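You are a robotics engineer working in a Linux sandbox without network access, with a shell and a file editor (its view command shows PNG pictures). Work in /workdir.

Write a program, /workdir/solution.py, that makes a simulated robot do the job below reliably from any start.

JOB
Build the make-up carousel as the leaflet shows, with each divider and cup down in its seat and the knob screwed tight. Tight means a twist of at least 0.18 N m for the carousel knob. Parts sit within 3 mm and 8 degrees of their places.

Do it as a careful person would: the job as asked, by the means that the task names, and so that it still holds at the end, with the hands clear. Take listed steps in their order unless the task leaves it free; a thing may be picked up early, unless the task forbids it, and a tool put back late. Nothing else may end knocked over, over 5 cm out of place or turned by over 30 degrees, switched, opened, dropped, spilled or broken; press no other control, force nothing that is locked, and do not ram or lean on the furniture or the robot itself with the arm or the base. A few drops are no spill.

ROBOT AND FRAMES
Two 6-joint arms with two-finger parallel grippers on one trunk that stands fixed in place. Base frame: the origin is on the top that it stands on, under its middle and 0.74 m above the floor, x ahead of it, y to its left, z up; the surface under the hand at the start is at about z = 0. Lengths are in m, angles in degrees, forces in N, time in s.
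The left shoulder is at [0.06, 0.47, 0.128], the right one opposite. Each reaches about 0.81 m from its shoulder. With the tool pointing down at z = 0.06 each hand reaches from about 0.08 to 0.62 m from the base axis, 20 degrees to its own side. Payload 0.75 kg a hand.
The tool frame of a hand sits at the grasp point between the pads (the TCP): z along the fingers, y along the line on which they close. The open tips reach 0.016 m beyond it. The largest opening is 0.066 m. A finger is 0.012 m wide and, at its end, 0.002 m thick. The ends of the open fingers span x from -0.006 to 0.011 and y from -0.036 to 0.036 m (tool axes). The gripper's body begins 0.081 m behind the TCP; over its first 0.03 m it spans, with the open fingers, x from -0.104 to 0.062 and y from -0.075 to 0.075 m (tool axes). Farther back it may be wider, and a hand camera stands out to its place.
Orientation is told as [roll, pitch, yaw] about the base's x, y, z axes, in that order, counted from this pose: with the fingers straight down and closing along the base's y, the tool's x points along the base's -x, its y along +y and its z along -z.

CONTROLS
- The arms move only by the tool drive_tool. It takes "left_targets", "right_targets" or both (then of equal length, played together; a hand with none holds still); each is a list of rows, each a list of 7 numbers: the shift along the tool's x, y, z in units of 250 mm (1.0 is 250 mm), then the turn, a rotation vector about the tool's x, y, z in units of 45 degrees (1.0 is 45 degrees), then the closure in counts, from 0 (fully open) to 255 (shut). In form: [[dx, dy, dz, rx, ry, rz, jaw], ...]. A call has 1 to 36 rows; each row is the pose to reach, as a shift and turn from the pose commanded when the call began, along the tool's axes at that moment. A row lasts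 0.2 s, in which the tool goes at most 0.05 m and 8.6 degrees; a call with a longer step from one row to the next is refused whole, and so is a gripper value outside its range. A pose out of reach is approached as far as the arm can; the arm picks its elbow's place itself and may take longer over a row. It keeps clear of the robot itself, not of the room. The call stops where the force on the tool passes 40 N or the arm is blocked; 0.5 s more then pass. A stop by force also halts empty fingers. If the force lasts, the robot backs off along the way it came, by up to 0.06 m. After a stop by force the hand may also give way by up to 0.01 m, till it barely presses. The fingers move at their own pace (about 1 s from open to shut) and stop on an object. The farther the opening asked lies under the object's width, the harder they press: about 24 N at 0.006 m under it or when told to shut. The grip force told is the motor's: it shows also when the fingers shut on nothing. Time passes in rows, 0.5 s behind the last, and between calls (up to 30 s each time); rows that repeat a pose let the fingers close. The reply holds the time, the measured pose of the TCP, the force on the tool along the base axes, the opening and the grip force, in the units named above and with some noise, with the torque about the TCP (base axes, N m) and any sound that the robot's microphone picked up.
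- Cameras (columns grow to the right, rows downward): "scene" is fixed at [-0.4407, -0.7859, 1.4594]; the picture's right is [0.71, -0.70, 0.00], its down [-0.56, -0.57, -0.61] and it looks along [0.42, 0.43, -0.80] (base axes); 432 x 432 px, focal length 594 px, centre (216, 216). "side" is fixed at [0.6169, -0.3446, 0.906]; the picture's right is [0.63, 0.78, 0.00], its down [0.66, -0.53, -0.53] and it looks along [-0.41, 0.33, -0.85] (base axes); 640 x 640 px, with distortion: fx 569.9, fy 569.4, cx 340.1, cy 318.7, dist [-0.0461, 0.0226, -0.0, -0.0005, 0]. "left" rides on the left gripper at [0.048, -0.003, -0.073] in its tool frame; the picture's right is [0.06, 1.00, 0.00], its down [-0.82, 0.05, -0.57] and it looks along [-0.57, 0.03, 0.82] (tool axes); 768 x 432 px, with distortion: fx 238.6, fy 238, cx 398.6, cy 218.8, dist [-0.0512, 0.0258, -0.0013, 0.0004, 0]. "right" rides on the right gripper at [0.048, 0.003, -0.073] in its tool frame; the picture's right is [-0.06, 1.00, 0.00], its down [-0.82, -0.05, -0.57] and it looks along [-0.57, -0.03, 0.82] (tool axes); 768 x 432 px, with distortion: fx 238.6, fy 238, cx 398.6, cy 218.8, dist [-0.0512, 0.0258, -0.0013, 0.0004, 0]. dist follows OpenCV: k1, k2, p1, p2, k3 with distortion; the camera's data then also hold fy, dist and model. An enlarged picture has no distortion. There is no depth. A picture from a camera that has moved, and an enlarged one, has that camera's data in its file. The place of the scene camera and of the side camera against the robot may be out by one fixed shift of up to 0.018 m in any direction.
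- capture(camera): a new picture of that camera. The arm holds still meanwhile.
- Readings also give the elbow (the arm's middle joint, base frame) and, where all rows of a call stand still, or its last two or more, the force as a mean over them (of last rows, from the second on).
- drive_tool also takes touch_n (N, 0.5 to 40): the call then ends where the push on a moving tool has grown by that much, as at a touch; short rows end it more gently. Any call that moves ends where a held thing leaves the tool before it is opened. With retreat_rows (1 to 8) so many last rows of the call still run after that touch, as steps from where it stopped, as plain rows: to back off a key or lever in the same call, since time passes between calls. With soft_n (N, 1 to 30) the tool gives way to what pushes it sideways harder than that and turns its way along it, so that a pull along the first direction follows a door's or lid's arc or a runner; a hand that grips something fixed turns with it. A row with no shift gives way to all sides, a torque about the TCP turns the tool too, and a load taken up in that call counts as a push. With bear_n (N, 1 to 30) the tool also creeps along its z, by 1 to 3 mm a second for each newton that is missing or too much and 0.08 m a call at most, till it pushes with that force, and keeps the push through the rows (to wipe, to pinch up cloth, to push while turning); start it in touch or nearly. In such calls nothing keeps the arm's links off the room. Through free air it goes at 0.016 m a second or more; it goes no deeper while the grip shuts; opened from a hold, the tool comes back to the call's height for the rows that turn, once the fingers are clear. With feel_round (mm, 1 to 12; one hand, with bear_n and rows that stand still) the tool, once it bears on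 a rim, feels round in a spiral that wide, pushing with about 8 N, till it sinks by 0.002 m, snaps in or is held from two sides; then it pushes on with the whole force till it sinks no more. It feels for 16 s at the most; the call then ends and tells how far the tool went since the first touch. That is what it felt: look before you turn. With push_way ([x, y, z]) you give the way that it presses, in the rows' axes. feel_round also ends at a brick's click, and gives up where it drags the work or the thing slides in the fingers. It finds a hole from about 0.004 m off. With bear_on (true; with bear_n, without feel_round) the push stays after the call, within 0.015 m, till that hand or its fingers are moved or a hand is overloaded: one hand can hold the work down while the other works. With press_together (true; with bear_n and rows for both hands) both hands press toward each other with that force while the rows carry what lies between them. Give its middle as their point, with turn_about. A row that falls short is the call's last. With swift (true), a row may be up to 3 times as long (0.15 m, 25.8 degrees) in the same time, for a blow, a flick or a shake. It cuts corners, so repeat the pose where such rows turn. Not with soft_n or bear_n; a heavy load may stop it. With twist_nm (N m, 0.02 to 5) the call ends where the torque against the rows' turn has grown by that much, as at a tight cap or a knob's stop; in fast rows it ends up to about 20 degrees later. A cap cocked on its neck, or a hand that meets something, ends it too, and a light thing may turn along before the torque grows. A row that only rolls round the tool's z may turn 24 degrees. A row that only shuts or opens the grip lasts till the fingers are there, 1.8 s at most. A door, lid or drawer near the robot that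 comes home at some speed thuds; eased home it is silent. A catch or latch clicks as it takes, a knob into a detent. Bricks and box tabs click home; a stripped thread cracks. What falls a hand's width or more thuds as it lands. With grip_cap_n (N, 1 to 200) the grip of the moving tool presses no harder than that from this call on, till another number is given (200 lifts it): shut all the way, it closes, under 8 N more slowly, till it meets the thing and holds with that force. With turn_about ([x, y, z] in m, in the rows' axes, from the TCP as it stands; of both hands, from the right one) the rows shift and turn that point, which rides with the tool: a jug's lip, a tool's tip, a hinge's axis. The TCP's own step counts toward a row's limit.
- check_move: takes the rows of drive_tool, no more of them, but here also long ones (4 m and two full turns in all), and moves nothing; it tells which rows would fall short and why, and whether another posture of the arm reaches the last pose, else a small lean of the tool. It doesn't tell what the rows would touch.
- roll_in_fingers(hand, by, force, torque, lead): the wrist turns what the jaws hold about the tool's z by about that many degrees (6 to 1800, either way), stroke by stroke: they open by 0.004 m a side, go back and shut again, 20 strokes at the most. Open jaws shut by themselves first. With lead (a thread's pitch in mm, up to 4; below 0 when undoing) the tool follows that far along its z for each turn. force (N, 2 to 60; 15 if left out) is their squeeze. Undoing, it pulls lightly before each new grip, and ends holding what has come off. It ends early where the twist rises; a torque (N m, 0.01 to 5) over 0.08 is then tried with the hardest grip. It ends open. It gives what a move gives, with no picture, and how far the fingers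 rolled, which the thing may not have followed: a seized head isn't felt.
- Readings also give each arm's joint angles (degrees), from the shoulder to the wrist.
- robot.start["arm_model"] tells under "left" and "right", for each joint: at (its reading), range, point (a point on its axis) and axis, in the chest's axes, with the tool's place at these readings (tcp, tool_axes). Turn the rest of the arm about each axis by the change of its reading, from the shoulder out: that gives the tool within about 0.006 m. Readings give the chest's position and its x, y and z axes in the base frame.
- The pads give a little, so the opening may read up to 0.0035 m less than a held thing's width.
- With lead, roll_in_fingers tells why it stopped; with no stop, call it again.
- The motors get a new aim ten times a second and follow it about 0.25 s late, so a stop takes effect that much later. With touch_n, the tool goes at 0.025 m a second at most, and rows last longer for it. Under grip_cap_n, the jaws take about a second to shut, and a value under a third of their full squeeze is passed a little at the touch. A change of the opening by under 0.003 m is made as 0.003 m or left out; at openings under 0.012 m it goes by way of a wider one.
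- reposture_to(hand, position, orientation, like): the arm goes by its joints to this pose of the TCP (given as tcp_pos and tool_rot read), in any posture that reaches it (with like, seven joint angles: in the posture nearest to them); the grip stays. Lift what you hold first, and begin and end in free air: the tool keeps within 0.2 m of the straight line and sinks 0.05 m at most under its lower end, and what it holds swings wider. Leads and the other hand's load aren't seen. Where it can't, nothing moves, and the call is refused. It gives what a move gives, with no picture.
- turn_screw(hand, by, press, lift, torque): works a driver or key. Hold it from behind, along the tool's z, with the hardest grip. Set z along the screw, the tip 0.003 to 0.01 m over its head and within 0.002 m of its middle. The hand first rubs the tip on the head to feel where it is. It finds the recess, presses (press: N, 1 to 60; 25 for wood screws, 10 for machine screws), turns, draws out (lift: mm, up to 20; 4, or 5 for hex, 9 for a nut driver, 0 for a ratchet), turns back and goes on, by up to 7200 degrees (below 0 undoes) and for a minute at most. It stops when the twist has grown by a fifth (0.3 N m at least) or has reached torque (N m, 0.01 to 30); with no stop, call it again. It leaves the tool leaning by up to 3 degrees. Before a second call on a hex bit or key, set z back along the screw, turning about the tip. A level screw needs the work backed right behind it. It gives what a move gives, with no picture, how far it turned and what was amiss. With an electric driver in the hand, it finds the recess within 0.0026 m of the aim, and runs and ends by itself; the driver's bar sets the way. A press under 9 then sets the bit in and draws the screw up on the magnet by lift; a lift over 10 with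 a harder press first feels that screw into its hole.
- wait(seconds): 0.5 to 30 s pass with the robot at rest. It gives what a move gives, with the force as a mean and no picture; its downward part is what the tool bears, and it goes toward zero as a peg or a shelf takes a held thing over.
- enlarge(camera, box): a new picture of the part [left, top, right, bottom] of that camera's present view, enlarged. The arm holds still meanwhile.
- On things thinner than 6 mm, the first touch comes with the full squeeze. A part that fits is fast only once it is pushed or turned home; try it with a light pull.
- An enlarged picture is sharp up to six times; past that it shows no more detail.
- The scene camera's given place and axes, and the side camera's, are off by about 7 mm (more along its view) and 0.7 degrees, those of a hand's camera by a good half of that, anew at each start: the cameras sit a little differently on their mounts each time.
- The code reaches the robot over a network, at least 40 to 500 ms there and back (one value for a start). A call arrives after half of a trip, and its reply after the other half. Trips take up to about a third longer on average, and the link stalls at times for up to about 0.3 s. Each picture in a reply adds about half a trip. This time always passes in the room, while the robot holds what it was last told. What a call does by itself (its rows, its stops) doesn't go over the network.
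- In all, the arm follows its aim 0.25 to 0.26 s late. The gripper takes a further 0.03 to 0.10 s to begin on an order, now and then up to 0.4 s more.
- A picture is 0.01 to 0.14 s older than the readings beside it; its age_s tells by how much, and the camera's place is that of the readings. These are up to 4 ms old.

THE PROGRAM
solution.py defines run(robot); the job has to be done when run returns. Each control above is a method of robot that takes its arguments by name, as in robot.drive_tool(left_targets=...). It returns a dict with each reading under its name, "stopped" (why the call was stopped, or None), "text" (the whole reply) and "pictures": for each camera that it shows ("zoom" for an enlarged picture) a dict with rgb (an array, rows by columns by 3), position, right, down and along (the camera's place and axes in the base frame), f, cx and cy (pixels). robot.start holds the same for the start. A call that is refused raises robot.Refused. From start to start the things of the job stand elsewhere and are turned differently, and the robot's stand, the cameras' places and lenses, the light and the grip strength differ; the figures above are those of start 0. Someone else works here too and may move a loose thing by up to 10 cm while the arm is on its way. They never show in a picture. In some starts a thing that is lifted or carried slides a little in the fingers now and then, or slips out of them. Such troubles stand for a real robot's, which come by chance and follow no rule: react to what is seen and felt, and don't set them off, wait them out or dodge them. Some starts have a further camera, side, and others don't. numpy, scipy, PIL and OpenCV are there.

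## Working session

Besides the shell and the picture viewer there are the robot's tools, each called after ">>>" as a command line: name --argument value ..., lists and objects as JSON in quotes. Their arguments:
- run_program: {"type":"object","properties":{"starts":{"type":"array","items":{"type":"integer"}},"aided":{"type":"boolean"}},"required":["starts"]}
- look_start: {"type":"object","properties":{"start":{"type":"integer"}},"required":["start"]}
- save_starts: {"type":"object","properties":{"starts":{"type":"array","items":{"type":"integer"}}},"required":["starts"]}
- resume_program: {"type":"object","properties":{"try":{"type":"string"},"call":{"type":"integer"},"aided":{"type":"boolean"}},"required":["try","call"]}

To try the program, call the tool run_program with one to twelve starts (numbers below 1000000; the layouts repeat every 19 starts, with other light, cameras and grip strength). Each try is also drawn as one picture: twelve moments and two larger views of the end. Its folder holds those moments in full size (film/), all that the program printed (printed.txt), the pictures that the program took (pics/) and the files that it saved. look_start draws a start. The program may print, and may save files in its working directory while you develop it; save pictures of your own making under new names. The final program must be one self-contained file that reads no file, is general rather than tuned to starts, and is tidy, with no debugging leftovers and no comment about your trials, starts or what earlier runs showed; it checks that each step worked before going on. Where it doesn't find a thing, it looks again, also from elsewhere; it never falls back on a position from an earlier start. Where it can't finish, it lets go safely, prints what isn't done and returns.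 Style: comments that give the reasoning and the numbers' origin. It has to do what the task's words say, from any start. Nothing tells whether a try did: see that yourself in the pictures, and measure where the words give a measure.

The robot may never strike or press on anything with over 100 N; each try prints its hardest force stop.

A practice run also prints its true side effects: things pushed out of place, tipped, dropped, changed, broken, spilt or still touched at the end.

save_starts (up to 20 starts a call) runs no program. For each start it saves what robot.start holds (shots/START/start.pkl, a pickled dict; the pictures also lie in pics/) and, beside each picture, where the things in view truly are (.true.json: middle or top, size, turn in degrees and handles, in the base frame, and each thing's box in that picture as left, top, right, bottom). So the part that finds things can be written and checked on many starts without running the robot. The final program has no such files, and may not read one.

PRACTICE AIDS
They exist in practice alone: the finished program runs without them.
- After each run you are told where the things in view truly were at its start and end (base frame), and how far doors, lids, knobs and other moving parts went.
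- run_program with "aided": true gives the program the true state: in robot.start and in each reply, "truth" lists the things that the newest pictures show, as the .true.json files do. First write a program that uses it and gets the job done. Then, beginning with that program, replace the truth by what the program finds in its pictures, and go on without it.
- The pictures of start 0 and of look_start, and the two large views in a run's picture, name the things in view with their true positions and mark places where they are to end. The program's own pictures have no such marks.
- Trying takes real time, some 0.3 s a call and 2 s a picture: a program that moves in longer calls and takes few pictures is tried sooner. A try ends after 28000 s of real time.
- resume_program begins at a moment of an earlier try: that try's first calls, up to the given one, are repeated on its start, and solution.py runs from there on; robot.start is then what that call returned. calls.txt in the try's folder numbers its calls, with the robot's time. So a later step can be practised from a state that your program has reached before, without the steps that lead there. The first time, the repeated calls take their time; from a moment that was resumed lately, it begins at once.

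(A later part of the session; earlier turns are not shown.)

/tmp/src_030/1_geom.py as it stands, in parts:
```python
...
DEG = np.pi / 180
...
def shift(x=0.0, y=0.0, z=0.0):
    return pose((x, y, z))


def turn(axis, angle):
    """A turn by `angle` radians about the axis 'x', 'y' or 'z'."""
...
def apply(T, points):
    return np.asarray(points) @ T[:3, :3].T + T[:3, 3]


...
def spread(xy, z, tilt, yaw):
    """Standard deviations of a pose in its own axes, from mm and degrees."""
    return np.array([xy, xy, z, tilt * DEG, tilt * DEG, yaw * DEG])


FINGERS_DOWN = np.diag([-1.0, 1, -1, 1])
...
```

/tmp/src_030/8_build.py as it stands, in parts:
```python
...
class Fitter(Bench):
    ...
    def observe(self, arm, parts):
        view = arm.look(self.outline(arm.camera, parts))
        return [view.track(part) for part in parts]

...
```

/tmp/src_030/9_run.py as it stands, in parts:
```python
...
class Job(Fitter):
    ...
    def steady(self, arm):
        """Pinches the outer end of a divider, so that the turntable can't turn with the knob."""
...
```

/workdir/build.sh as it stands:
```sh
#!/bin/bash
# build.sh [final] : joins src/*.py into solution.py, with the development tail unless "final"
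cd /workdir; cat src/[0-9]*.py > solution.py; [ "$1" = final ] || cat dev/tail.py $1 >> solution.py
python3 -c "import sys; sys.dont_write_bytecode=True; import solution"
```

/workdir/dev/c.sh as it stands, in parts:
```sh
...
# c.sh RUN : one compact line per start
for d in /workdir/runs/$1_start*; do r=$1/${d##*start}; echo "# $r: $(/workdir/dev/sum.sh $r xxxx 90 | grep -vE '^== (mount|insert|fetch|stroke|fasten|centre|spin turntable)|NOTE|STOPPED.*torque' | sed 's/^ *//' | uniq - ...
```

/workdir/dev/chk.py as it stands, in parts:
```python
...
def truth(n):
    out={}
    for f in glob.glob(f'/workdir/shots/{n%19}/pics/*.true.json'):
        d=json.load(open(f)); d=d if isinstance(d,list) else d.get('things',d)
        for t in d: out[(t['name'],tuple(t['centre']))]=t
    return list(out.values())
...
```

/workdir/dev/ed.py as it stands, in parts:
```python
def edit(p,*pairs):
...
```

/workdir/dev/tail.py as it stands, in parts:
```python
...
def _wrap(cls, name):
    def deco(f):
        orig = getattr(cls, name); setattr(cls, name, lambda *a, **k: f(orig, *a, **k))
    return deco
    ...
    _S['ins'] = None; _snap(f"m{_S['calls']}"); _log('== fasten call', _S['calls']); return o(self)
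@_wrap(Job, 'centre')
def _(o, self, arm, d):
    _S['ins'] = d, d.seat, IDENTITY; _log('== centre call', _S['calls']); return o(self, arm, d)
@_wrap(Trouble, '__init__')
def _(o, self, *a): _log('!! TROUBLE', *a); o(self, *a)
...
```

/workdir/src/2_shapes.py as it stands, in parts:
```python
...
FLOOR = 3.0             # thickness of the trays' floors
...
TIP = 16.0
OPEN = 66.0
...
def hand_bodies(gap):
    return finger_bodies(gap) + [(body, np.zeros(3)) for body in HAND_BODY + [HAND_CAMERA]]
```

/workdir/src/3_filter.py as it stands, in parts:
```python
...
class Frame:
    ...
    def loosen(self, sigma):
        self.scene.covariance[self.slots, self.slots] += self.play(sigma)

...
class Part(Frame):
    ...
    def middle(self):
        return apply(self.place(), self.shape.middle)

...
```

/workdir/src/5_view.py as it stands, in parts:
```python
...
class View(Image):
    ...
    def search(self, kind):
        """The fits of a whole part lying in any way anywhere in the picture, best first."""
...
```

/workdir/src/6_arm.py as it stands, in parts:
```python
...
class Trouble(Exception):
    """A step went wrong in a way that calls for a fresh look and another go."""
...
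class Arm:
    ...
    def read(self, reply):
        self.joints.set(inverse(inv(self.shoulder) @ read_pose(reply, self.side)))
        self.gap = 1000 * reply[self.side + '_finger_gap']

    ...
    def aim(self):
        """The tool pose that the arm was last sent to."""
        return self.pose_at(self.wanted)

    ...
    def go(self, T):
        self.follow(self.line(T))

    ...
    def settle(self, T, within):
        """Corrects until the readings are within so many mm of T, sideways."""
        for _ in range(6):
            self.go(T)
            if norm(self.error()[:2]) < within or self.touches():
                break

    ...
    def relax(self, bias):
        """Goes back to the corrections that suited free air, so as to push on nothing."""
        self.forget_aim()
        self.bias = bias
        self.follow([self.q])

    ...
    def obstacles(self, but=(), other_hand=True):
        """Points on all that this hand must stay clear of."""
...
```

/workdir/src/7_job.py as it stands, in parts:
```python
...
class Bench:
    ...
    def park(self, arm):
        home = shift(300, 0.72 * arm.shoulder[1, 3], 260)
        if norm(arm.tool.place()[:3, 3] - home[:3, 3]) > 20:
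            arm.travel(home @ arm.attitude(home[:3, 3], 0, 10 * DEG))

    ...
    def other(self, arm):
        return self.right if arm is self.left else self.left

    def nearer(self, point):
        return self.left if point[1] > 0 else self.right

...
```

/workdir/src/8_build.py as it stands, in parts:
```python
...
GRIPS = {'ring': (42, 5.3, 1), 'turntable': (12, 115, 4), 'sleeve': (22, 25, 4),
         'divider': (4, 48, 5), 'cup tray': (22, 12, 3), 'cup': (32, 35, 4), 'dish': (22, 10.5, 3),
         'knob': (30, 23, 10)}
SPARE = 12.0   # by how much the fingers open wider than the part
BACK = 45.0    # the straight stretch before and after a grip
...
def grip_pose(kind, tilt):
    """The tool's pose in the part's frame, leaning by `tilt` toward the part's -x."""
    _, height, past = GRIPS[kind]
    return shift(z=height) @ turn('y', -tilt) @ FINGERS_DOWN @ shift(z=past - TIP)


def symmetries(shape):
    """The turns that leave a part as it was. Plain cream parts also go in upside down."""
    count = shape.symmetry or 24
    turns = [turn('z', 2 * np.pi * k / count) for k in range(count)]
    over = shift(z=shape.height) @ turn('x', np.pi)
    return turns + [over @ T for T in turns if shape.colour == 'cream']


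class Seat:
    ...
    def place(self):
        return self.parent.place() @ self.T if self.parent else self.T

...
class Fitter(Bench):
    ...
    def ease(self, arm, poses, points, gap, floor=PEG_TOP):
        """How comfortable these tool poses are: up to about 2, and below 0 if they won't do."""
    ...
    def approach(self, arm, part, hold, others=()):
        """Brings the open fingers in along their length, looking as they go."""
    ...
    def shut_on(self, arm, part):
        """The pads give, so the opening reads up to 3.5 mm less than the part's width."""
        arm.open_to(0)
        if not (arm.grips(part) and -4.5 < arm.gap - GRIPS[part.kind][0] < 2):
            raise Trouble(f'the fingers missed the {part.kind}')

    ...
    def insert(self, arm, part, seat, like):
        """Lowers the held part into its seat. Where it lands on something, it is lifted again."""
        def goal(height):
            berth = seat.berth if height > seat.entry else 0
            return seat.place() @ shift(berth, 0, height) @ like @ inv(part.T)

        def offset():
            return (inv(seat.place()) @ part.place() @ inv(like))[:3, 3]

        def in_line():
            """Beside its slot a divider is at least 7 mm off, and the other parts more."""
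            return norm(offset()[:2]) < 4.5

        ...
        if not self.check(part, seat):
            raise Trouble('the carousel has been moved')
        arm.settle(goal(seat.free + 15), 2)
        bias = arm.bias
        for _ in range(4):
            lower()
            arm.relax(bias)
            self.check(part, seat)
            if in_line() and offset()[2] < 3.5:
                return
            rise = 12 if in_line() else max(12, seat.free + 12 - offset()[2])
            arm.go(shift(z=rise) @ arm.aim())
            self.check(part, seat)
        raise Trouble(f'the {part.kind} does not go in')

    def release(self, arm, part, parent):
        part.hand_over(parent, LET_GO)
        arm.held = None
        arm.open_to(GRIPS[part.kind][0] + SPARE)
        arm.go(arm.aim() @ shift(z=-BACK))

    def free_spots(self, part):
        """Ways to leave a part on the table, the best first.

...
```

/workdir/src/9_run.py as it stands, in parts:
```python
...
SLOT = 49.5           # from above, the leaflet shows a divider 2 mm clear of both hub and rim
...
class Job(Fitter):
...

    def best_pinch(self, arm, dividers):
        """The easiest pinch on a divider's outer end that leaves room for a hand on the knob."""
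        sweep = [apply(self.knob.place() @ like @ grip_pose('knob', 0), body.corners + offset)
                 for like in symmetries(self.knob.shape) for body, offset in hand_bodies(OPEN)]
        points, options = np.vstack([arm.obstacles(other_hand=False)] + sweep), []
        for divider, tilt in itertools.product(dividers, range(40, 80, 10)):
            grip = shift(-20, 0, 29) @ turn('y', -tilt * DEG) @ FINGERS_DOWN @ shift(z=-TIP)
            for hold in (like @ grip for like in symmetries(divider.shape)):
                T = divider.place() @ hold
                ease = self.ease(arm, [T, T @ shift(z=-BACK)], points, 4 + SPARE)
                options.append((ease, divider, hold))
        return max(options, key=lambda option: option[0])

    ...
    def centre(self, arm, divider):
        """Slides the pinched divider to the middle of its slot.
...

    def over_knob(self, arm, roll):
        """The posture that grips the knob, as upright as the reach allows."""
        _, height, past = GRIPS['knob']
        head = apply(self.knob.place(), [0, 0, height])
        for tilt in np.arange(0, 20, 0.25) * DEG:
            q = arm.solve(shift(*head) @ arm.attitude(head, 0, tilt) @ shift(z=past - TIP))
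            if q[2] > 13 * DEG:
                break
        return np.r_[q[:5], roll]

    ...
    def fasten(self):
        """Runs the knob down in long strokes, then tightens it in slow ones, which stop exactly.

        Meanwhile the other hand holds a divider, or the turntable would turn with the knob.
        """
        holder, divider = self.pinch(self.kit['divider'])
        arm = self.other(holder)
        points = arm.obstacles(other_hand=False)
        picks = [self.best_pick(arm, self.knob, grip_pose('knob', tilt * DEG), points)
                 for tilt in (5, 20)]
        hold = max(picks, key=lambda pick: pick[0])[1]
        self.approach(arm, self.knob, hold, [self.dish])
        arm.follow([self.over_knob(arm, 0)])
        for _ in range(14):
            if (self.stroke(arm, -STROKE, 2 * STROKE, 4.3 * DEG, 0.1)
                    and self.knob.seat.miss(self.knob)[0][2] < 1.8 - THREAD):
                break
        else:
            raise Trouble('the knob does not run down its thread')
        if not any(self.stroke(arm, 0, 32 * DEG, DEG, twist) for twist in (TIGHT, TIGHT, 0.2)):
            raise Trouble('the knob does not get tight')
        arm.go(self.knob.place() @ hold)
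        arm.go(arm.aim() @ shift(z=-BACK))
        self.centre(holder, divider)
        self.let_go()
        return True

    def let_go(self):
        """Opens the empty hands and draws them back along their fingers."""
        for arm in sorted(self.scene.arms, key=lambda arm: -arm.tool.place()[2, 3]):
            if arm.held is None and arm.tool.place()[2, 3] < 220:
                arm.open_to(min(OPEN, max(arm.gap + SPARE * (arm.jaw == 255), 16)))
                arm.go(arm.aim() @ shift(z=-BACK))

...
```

```bash
cd /workdir && cat > /tmp/e.py <<'E'
import sys; sys.path.insert(0,'/workdir/dev'); from ed import edit
edit('src/8_build.py',
 ("""            if in_line() and offset()[2] < 3.5:
                return
""","""            if in_line() and offset()[2] < 3.5:
                # A divider may come to lean in its slot, which takes it 2.4 mm off its place.
                # That leaves little for it to be off along the slot.
                if part.kind == 'divider' and abs(offset()[0]) > 0.7:
                    arm.settle(goal(1.5), 0.6)
                return
"""))
edit('src/9_run.py',
 (("    def best_pinch(self, arm, dividers):", "    def over_knob"), '''    def steady(self):
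        """Pinches a divider's outer end, leaving room for a hand on the knob. Returns the arm."""
        sweep = [apply(self.knob.place() @ like @ grip_pose('knob', 0), body.corners + offset)
                 for like in symmetries(self.knob.shape) for body, offset in hand_bodies(OPEN)]
        holds = [T @ shift(-SLOT - 20, 0, FLOOR + 29) @ turn('y', -tilt * DEG) @ FINGERS_DOWN
                 @ shift(z=-TIP)
                 for T in symmetries(self.turntable.shape) for tilt in range(40, 80, 10)]
        near, gap = self.nearer(self.knob.middle()), GRIPS['turntable'][0] + SPARE
        for arm in self.other(near), near:
            points = np.vstack([arm.obstacles(other_hand=False)] + sweep)
            eases = [self.ease(arm, [T, T @ shift(z=-BACK)], points, gap)
                     for T in self.turntable.place() @ holds]
            if max(eases) > 0:
                self.park(self.other(arm))
                self.approach(arm, self.turntable, holds[np.argmax(eases)])
                self.shut_on(arm, self.kit['divider'][0])
                return arm
        raise Trouble('no divider is within reach to hold the turntable by')

'''),
 ("""        holder, divider = self.pinch(self.kit['divider'])
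        arm = self.other(holder)
""","""        holder = self.steady()
        pinch, bias = inv(self.turntable.place()) @ holder.tool.place(), holder.bias
        arm = self.other(holder)
"""),
 ("""        arm.go(arm.aim() @ shift(z=-BACK))
        self.centre(holder, divider)
        self.let_go()
""","""        # The strokes drag the pinched divider along its slot, so it is slid back.
        self.turntable.loosen(spread(1, 0.1, 0.2, 2))
        if all(self.observe(holder, [self.turntable])):
            holder.settle(self.turntable.place() @ pinch, 0.7)
            holder.relax(bias)
        self.let_go()
"""))
edit('dev/tail.py', (("@_wrap(Job, 'centre')", "@_wrap(Trouble, '__init__')"), ""))
E
python3 /tmp/e.py; ./build.sh; c=$(grep -B12 "carousel has been moved" runs/039_start60/dev.log | grep -oE "call [0-9]+" | tail -1 | cut -d' ' -f2); grep -B22 -A8 "carousel has been moved" runs/039_start60/dev.log | sed -E 's/ sd .*//; s/  +/ /g' | cut -c1-120; grep -E "foot|turntable" runs/039_start60/truth.txt | head -24 | cut -d' ' -f1,3- | tr '\n' ';'
```

```text
 move 151 left n=1 at [348.9 287.7 134.9] err [-0.91 -0.64 0.03] F [-0.5, -0.3, 3.3] gap 23.6 
 move 152 left n=1 at [350.3 289.3 130.3] err [-0.46 0.88 -1.97] F [-1.4, 1.0, 0.7] gap 23.6 
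-- view 45 left f=357 call 153 cpu 62
 match turntable 0.88 n=587 d [ 0.11 0.58 0.4 -0.04 0.07 -0.18]
 move 154 left n=1 at [350.9 289.5 130.3] err [ 0.25 0.97 -1.95] F [-0.5, 0.1, -0.8] gap 23.6 
 move 155 left n=1 at [350.5 289.3 130.1] err [-0.19 0.8 -2.2 ] F [0.7, -1.9, 0.3] gap 23.6 
 jaw 156 left 0.0 -> 11.2 grip 33.5
 move 157 left n=4 at [350.2 289.7 177.7] err [-0.43 1.16 0.39] F [2.1, 0.0, -5.4] gap 11.2 
-- view 46 left f=311 call 158 cpu 62
 match turntable 0.89 n=574 d [ 0.1 -0.62 0.06 -0.28 0.04 -0.16]
== insert turntable in hand [-0.98 -0.02 -2.05 0.3 -0.4 0.03]
 move 160 left n=39 at [253.9 41.1 195. ] err [ 0.22 -1.32 0.46] F [0.8, 0.1, 1.5] gap 11.2 miss [ 1.33 -1.03 46.45 0.13
 move 161 right n=21 at [200.9 -95.1 278.5] err [-3.29 3.95 -0.07] F [-0.2, 0.8, 0.5] gap 66.0 
-- view 47 left f=348 call 162 cpu 63
 match turntable 0.69 n=576 d [-1.6 0.56 -2.48 0.25 1.43 0.05]
-- view 48 right f=454 call 163 cpu 63
 match foot 0.43 n=63 d [-0.02 0.65 0.03 0.08 -0.2 -0.01]
 match foot 0.56 n=61 d [ 0.1 0.13 5.13 2.86 -1.72 0. ]
 match foot 0.57 n=60 d [-0.22 -1.1 4.2 1.02 -0.42 0. ]
 match turntable 0.86 n=828 d [ 3.45 -0.11 -4.55 0.25 -1.26 -0.02]
 SURPRISE turntable
 CHECK miss [ 2.11 -2.72 39.26 0.01 -0.88 -0.08]
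!! TROUBLE the carousel has been moved
 move 164 right n=21 at [ 301.6 -338.1 260.4] err [1.6 0.34 0.39] F [4.2, 2.6, 2.6] gap 66.0 
 move 165 left n=9 at [256.1 43.4 315.9] err [ 2.04 1.23 -0.99] F [-4.6, 7.8, -7.9] gap 11.2 miss [ 3.95 0.38 161.43 0.2
 move 166 left n=25 at [299.4 338.2 263.9] err [-0.57 -0.2 3.88] F [3.9, -2.5, 3.0] gap 11.2 miss [ 23.56 306.65 110.03 
 move 167 right n=21 at [222.9 -42.1 257.4] err [-3.09 -0.01 -3.57] F [-2.6, -6.8, -2.3] gap 66.0 
-- view 49 right f=759 call 168 cpu 63
 match foot 0.83 n=219 d [ 0. -0.45 -0.25 -0.14 0.03 -0.01]
== mount turntable call 168
== insert turntable in hand [-0.26 -0.56 4. -0.09 -0.41 0.18]
1 foot [257, 38, 26] tilt 0 yaw -93.0;1 tray [358, 288, 79] tilt 0 yaw 3.0;97 tray [359, 290, 79] tilt 0 yaw 3.0;156 tray [359, 291, 79] tilt 0 yaw 3.0;157 tray [359, 291, 127] tilt 0 yaw 3.0;159 tray [268, 51, 140] tilt 1 yaw -86.0;160 tray [258, 36, 138] tilt 1 yaw -92.0;161 tray [258, 36, 136] tilt 1 yaw -92.0;164 tray [258, 36, 135] tilt 1 yaw -92.0;165 tray [260, 38, 259] tilt 1 yaw -92.0;166 tray [299, 339, 206] tilt 9 yaw -29.0;167 tray [299, 340, 206] tilt 9 yaw -29.0;170 tray [255, 39, 141] tilt 1 yaw -2.0;171 tray [255, 39, 142] tilt 1 yaw -2.0;172 tray [256, 38, 142] tilt 1 yaw -2.0;175 tray [257, 36, 141] tilt 1 yaw -2.0;176 tray [256, 36, 140] tilt 0 yaw -2.0;177 tray [256, 36, 139] tilt 0 yaw -2.0;178 tray [256, 38, 134] tilt 1 yaw -2.0;179 tray [255, 38, 129] tilt 1 yaw -2.0;182 tray [258, 40, 129] tilt 1 yaw -1.0;183 tray [258, 40, 129] tilt 1 yaw -2.0;184 tray [258, 39, 129] tilt 0 yaw -2.0;185 tray [255, 36, 130] tilt 0 yaw -2.0;
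```

```bash
cd /workdir && grep -l "slipped out" runs/*/dev.log | while read f; do echo $f; grep -B6 "slipped out" $f | grep -E "STOPPED|slipped|== |jaw|move" | sed -E 's/ miss.*//; s/  +/ /g' | cut -c1-130; done; ls -d runs/0{2[0-9],3[0-9]}_* | while read d; do grep -c "== fetch" $d/dev.log; done 2>/dev/null | awk '{s+=$1} END{print s, "fetches"}'; cat runs/0{2[0-9],3[0-9]}_*/dev.log | grep -E "^== fetch" | awk '{print $3, ($4=="tray")?"tray":""}' | sort | uniq -c | tr '\n' ';'
```

```text
runs/030_start51/dev.log
 move 150 left n=4 at [400.3 212.8 172.2] err [-0.3 1.27 -5.09] F [0.2, -0.9, -5.3] gap 11.3 
== insert turntable in hand [ 0.22 -0.48 -1.22 0.11 -0.14 0.08]
 STOPPED 152 stopped in row 28 (left hand): the held thing left the tool; the commanded pose is now the measured one
!! TROUBLE the turntable has slipped out
runs/031_start40/dev.log
 move 160 left n=1 at [344.9 264.4 130.3] err [-0.27 0.15 -2.02] F [-1.7, 2.4, 0.2] gap 23.8 
 jaw 161 left 0.0 -> 11.5 grip 25.8
 STOPPED 162 stopped in row 6 (left hand): the held thing left the tool; the commanded pose is now the measured one
!! TROUBLE the turntable has slipped out
runs/037_start51/dev.log
 move 763 right n=1 at [ 417.7 -317.2 29.3] err [-0.78 0.64 -0.86] F [-1.1, -1.1, 1.5] gap 33.5 
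 move 764 right n=1 at [ 417.7 -317.4 29.2] err [-0.86 0.44 -1.04] F [-2.4, -1.2, -0.5] gap 33.5 
 jaw 765 right 0.0 -> 21.1 grip 32.8
 STOPPED 766 stopped in row 6 (right hand): the held thing left the tool; the commanded pose is now the measured one
!! TROUBLE the cup tray has slipped out
== insert cup tray in hand [ 0.77 -0.17 -0.58 0.15 -0.45 0.13]
 STOPPED 797 stopped in row 7 (right hand): the held thing left the tool; the commanded pose is now the measured one
!! TROUBLE the cup tray has slipped out
666 fetches
    158 cup ;     41 cup tray;     33 dish ;    187 divider ;     38 knob ;     60 ring ;     88 sleeve ;     55 turntable ;
```

```bash
cd /workdir && cat > dev/moved.py <<'E'
# jumps of loose things in the truth that no hand made
import sys,re,glob,numpy as np
for d in sorted(glob.glob('/workdir/runs/0[2-9]*_start*')):
    try: T=open(d+'/truth.txt').read().splitlines(); log=open(d+'/dev.log').read()
    except OSError: continue
    if not T: continue
    out=[]
    for m in re.finditer(r'LOSE (\w+(?: tray)?) \[(.*?)\]',log):
        c=int(re.findall(r'(?:call|move) (\d+)',log[:m.start()])[-1]); p=np.array(m[2].split(),float)
        name={'cup':'brush cup','cup tray':'cup tray','turntable':'turntable tray','ring':'glide ring','dish':'ring dish'}.get(m[1],m[1])
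        rows=[(int(l.split()[0]),np.array(eval(re.search(r'\[.*\]',l)[0])),re.search(r'tilt (\S+)',l)[1]) for l in T if name+' [' in l]
        before=[r for r in rows if r[0]<=c and np.linalg.norm(r[1]-p)<12]
        if not before: continue
        old=[r[1] for r in rows if r[0]<=before[0][0]+20 and r[0]<c-15]
        new=[r for r in rows if c-15<=r[0]<=c+40 and r[1][2]<85 and all(np.linalg.norm(r[1]-q)>8 for q in old)]
        if new: out.append(f'{m[1]}@{c} by {np.linalg.norm(new[0][1]-p):.0f} z{new[0][1][2]} t{new[0][2]}')
    if out: print(d[-11:].replace('_start','/'),'; '.join(out[:4]))
E
python3 dev/moved.py
```

```text
028/30 turntable@149 by 78 z79 t0
028/32 cup@911 by 102 z23 t0
028/34 divider@437 by 290 z57 t0
028/36 sleeve@660 by 195 z72 t1
032/43 cup tray@784 by 33 z16 t0
037/48 cup@992 by 54 z29 t0
037/54 divider@515 by 32 z42 t89
039/59 cup@1015 by 72 z23 t0
```

```bash
cd /workdir; ls; wc -l src/*.py solution.py; cat build.sh; ls runs | tail -5
```

```text
build.sh
dev
ov.py
pics
runs
shots
solution.py
src
start0
   107 src/1_geom.py
   286 src/2_shapes.py
   144 src/3_filter.py
   123 src/4_vision.py
   263 src/5_view.py
   333 src/6_arm.py
   197 src/7_job.py
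   319 src/8_build.py
   248 src/9_run.py
  2181 solution.py
  4201 total
#!/bin/bash
# build.sh [final] : joins src/*.py into solution.py, with the development tail unless "final"
cd /workdir; cat src/[0-9]*.py > solution.py; [ "$1" = final ] || cat dev/tail.py $1 >> solution.py
python3 -c "import sys; sys.dont_write_bytecode=True; import solution"
039_start57
039_start58
039_start59
039_start60
039_start61
```

```bash
cd /workdir; cat src/9_run.py
```

```text
# ---------------------------------------------------------------------------
# The leaflet's steps
# ---------------------------------------------------------------------------

PITCH = 1.0           # the knob sinks by this much in a turn
THREAD = 6.0          # and by this much from where it first rests on the stud
STROKE = 150 * DEG    # the wrist rolls this far either way
TIGHT = 0.24          # N m: a third over the job's 0.18; the pads begin to slip at about 0.35
SLOT = 49.5           # from above, the leaflet shows a divider 2 mm clear of both hub and rim
# How far out and up the carousel reaches once parts of a kind are on it; a sleeve means the post.
BULK = {'turntable': (85, 41), 'sleeve': (16, 171), 'divider': (80, 86), 'cup tray': (74, 101),
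        'cup': (66, 138)}


class Job(Fitter):
    def __init__(self, robot):
        super().__init__(robot)

        def on_post(z):
            return [Seat(self.turntable, shift(z=z), STUD_TIP - z, POST_END - z)]

        quarters = symmetries(self.turntable.shape)
        self.steps = [
            ('ring', [Seat(self.foot, shift(z=16), 35, 35)]),
            ('turntable', [Seat(self.foot, shift(z=25), 26, 26)]),
            ('sleeve', on_post(30)),
            ('divider', [Seat(self.turntable, T @ shift(SLOT, 0, FLOOR), 27, 11, berth=1.5)
                         for T in quarters]),
            ('cup tray', on_post(64)),
            ('sleeve', on_post(84)),
            ('cup', [Seat(self.tray, T @ shift(SEAT, SEAT, FLOOR), 10, 10) for T in quarters]),
            ('dish', on_post(118)),
            ('knob', [Seat(self.dish, shift(z=16 + THREAD), 6, 6)])]

    def hemmed_in(self):
        """The parts that the growing carousel would leave no good grip on when their turn comes."""
        centre, bulk, found = self.foot.middle() * [1, 1, 0], np.zeros((0, 3)), []

        def best_ease(part, more):
            return max(self.best_pick(arm, part, grip_pose(part.kind, tilt * DEG),
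                                      np.vstack([arm.obstacles(other_hand=False), more]))[0]
                       for arm in self.scene.arms for tilt in range(-20, 71, 10))

        for kind, _ in self.steps:
            radius, top = BULK.get(kind, (0, 0))
            wall = [(radius * np.cos(a), radius * np.sin(a), z)
                    for a in np.arange(0, 360, 6) * DEG for z in range(top, 24, -8)]
            bulk = np.vstack([bulk, np.reshape(wall, (-1, 3)) + centre])
            for part in self.kit[kind] * (kind not in ('ring', 'turntable')):
                if part.is_known() and norm(part.middle() - centre) < 200:
                    if best_ease(part, bulk) < min(0.6, 0.7 * best_ease(part, bulk[:0])):
                        found.append(part)
        return found

    def make_room(self):
        """Moves one more of these parts away. True if there is none."""
        if not any(arm.held for arm in self.scene.arms):
            self.survey('ring')
            parts = self.hemmed_in()[:1]
            if not parts:
                return True
            self.fetch(*self.plan(parts, self.free_spots(parts[0])[:10]))
        self.set_down(self.left if self.left.held else self.right)
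        return False

    def present(self, slots):
        """The post bars the way to the far slots, so a free one is turned toward the dividers."""
        self.survey('divider')
        divider = next(part for part in self.kit['divider'] if part.is_known() and not part.seat)
        for _ in range(3):
            centre = self.turntable.place()[:3, 3]
            toward = self.nearer(divider.middle()).heading(centre)
            angle = min(((toward - bearing(slot.place()[:3, 3] - centre)) % (2 * np.pi) - np.pi
                         for slot in slots), key=abs)
            if abs(angle) < 52 * DEG:
                return
            angle = np.clip(angle + np.sign(angle) * 45 * DEG, -90 * DEG, 90 * DEG)
            self.spin(self.turntable, angle)

    def turn_aslant(self):
        """Turns the dividers to 45 degrees from the arm that is to steady the turntable.

        For one that points within 15 degrees of its shoulder, its wrist would have to be straight.
        """
        T = self.turntable.place()
        toward = self.other(self.nearer(T[:3, 3])).heading(T[:3, 3])
        angle = (toward - bearing(T[:, 0])) % (90 * DEG) - 45 * DEG
        if abs(angle) > 23 * DEG:
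            self.spin(self.dish, angle)

    def steady(self):
        """Pinches a divider's outer end, leaving room for a hand on the knob. Returns the arm."""
        sweep = [apply(self.knob.place() @ like @ grip_pose('knob', 0), body.corners + offset)
                 for like in symmetries(self.knob.shape) for body, offset in hand_bodies(OPEN)]
        holds = [T @ shift(-SLOT - 20, 0, FLOOR + 29) @ turn('y', -tilt * DEG) @ FINGERS_DOWN
                 @ shift(z=-TIP)
                 for T in symmetries(self.turntable.shape) for tilt in range(40, 80, 10)]
        near, gap = self.nearer(self.knob.middle()), GRIPS['turntable'][0] + SPARE
        for arm in self.other(near), near:
            points = np.vstack([arm.obstacles(other_hand=False)] + sweep)
            eases = [self.ease(arm, [T, T @ shift(z=-BACK)], points, gap)
                     for T in self.turntable.place() @ holds]
            if max(eases) > 0:
                self.park(self.other(arm))
                self.approach(arm, self.turntable, holds[np.argmax(eases)])
                self.shut_on(arm, self.kit['divider'][0])
                return arm
        raise Trouble('no divider is within reach to hold the turntable by')

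    def over_knob(self, arm, roll):
        """The posture that grips the knob, as upright as the reach allows."""
        _, height, past = GRIPS['knob']
        head = apply(self.knob.place(), [0, 0, height])
        for tilt in np.arange(0, 20, 0.25) * DEG:
            q = arm.solve(shift(*head) @ arm.attitude(head, 0, tilt) @ shift(z=past - TIP))
            if q[2] > 13 * DEG:
                break
        return np.r_[q[:5], roll]

    def stroke(self, arm, start, angle, step, twist):
        """Grips the knob and turns it, following the thread down. True if the twist stops it."""
        arm.follow([self.over_knob(arm, start)])
        self.turntable.loosen(spread(0.5, 0.1, 0.2, 2))
        self.knob.loosen(spread(0.3, 1, 0.3, 0))
        self.observe(arm, [self.dish, self.knob])
        arm.settle(arm.pose_at(self.over_knob(arm, start)), 0.5)
        self.shut_on(arm, self.knob)
        way = [arm.aim() @ turn('z', a) @ shift(z=PITCH * a / (2 * np.pi))
               for a in np.arange(step, angle, step)]
        stopped = not arm.follow([arm.solve(T) for T in way], twist_nm=twist)
        arm.open_to(GRIPS['knob'][0] + SPARE)
        return stopped

    def fasten(self):
        """Runs the knob down in long strokes, then tightens it in slow ones, which stop exactly.

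        Meanwhile the other hand holds a divider, or the turntable would turn with the knob.
        """
        holder = self.steady()
        pinch, bias = inv(self.turntable.place()) @ holder.tool.place(), holder.bias
        arm = self.other(holder)
        points = arm.obstacles(other_hand=False)
        picks = [self.best_pick(arm, self.knob, grip_pose('knob', tilt * DEG), points)
                 for tilt in (5, 20)]
        hold = max(picks, key=lambda pick: pick[0])[1]
        self.approach(arm, self.knob, hold, [self.dish])
        arm.follow([self.over_knob(arm, 0)])
        for _ in range(14):
            if (self.stroke(arm, -STROKE, 2 * STROKE, 4.3 * DEG, 0.1)
                    and self.knob.seat.miss(self.knob)[0][2] < 1.8 - THREAD):
                break
        else:
            raise Trouble('the knob does not run down its thread')
        if not any(self.stroke(arm, 0, 32 * DEG, DEG, twist) for twist in (TIGHT, TIGHT, 0.2)):
            raise Trouble('the knob does not get tight')
        arm.go(self.knob.place() @ hold)
        # The strokes drag the pinched divider along its slot, so it is slid back.
        self.turntable.loosen(spread(1, 0.1, 0.2, 2))
        if all(self.observe(holder, [self.turntable])):
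            holder.settle(self.turntable.place() @ pinch, 0.7)
            holder.relax(bias)
        self.let_go()
        return True

    def let_go(self):
        """Opens the empty hands and draws them back along their fingers."""
        for arm in sorted(self.scene.arms, key=lambda arm: -arm.tool.place()[2, 3]):
            if arm.held is None and arm.tool.place()[2, 3] < 220:
                arm.open_to(min(OPEN, max(arm.gap + SPARE * (arm.jaw == 255), 16)))
                arm.go(arm.aim() @ shift(z=-BACK))

    def get_clear(self):
        """Gets both hands out of the work after trouble, and notes where it arose."""
        for arm in self.scene.arms:
            arm.failures.append(arm.aim())
            if arm.held and not arm.grips(arm.held):
                arm.held.lose()
                arm.held = None
        self.let_go()
        for arm in self.scene.arms:
            if arm.held:
                self.park(self.other(arm))
                rise = POST_TOP + 15 - arm.held.place()[2, 3]
                arm.go(arm.pose_at(arm.raised(arm.wanted, arm.aim()[2, 3] + rise)))

    def persist(self, step, *arguments):
        """Tries a step till it returns True."""
        trouble = None
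        for _ in range(7):
            try:
                if trouble:
                    self.get_clear()
                    if self.foot.is_known():
                        self.find_carousel()
                trouble = None
                if step(*arguments):
                    self.left.failures, self.right.failures = [], []
                    return
            except Trouble as error:
                trouble = error
        raise trouble or Trouble('no grip will do')

    def fill(self, kind, seats):
        free = [seat for seat in seats if seat.part is None]
        if not (self.left.held or self.right.held):
            if kind == 'divider':
                self.present(free)
            elif kind == 'knob':
                self.turn_aslant()
        self.mount(kind, free)
        return any(seat.part for seat in free)

    def learn(self, arm, part):
        self.park(self.other(arm))
        self.calibrate(arm, part)
        return True

    def build(self):
        self.persist(self.learn, self.left, self.turntable)
        self.persist(self.learn, self.right, self.tray)
        self.persist(self.make_room)
        for kind, seats in self.steps:
            for _ in seats:
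                self.persist(self.fill, kind, seats)
        self.persist(self.fasten)

    def withdraw(self):
        """Puts down what is still held, and takes both hands away from the work."""
        for arm in self.scene.arms:
            with contextlib.suppress(Trouble):
                if arm.held:
                    self.set_down(arm)
                self.park(arm)


def run(robot):
    job = Job(robot)
    try:
        job.build()
    except Trouble as trouble:
        with contextlib.suppress(Trouble):
            job.get_clear()
        missing = [kind for kind, seats in job.steps for seat in seats if seat.part is None]
        print(f'Stopped because {trouble}. Not in place: {", ".join(missing) or "nothing"}. '
              'The knob is not tight.')
    job.withdraw()
```

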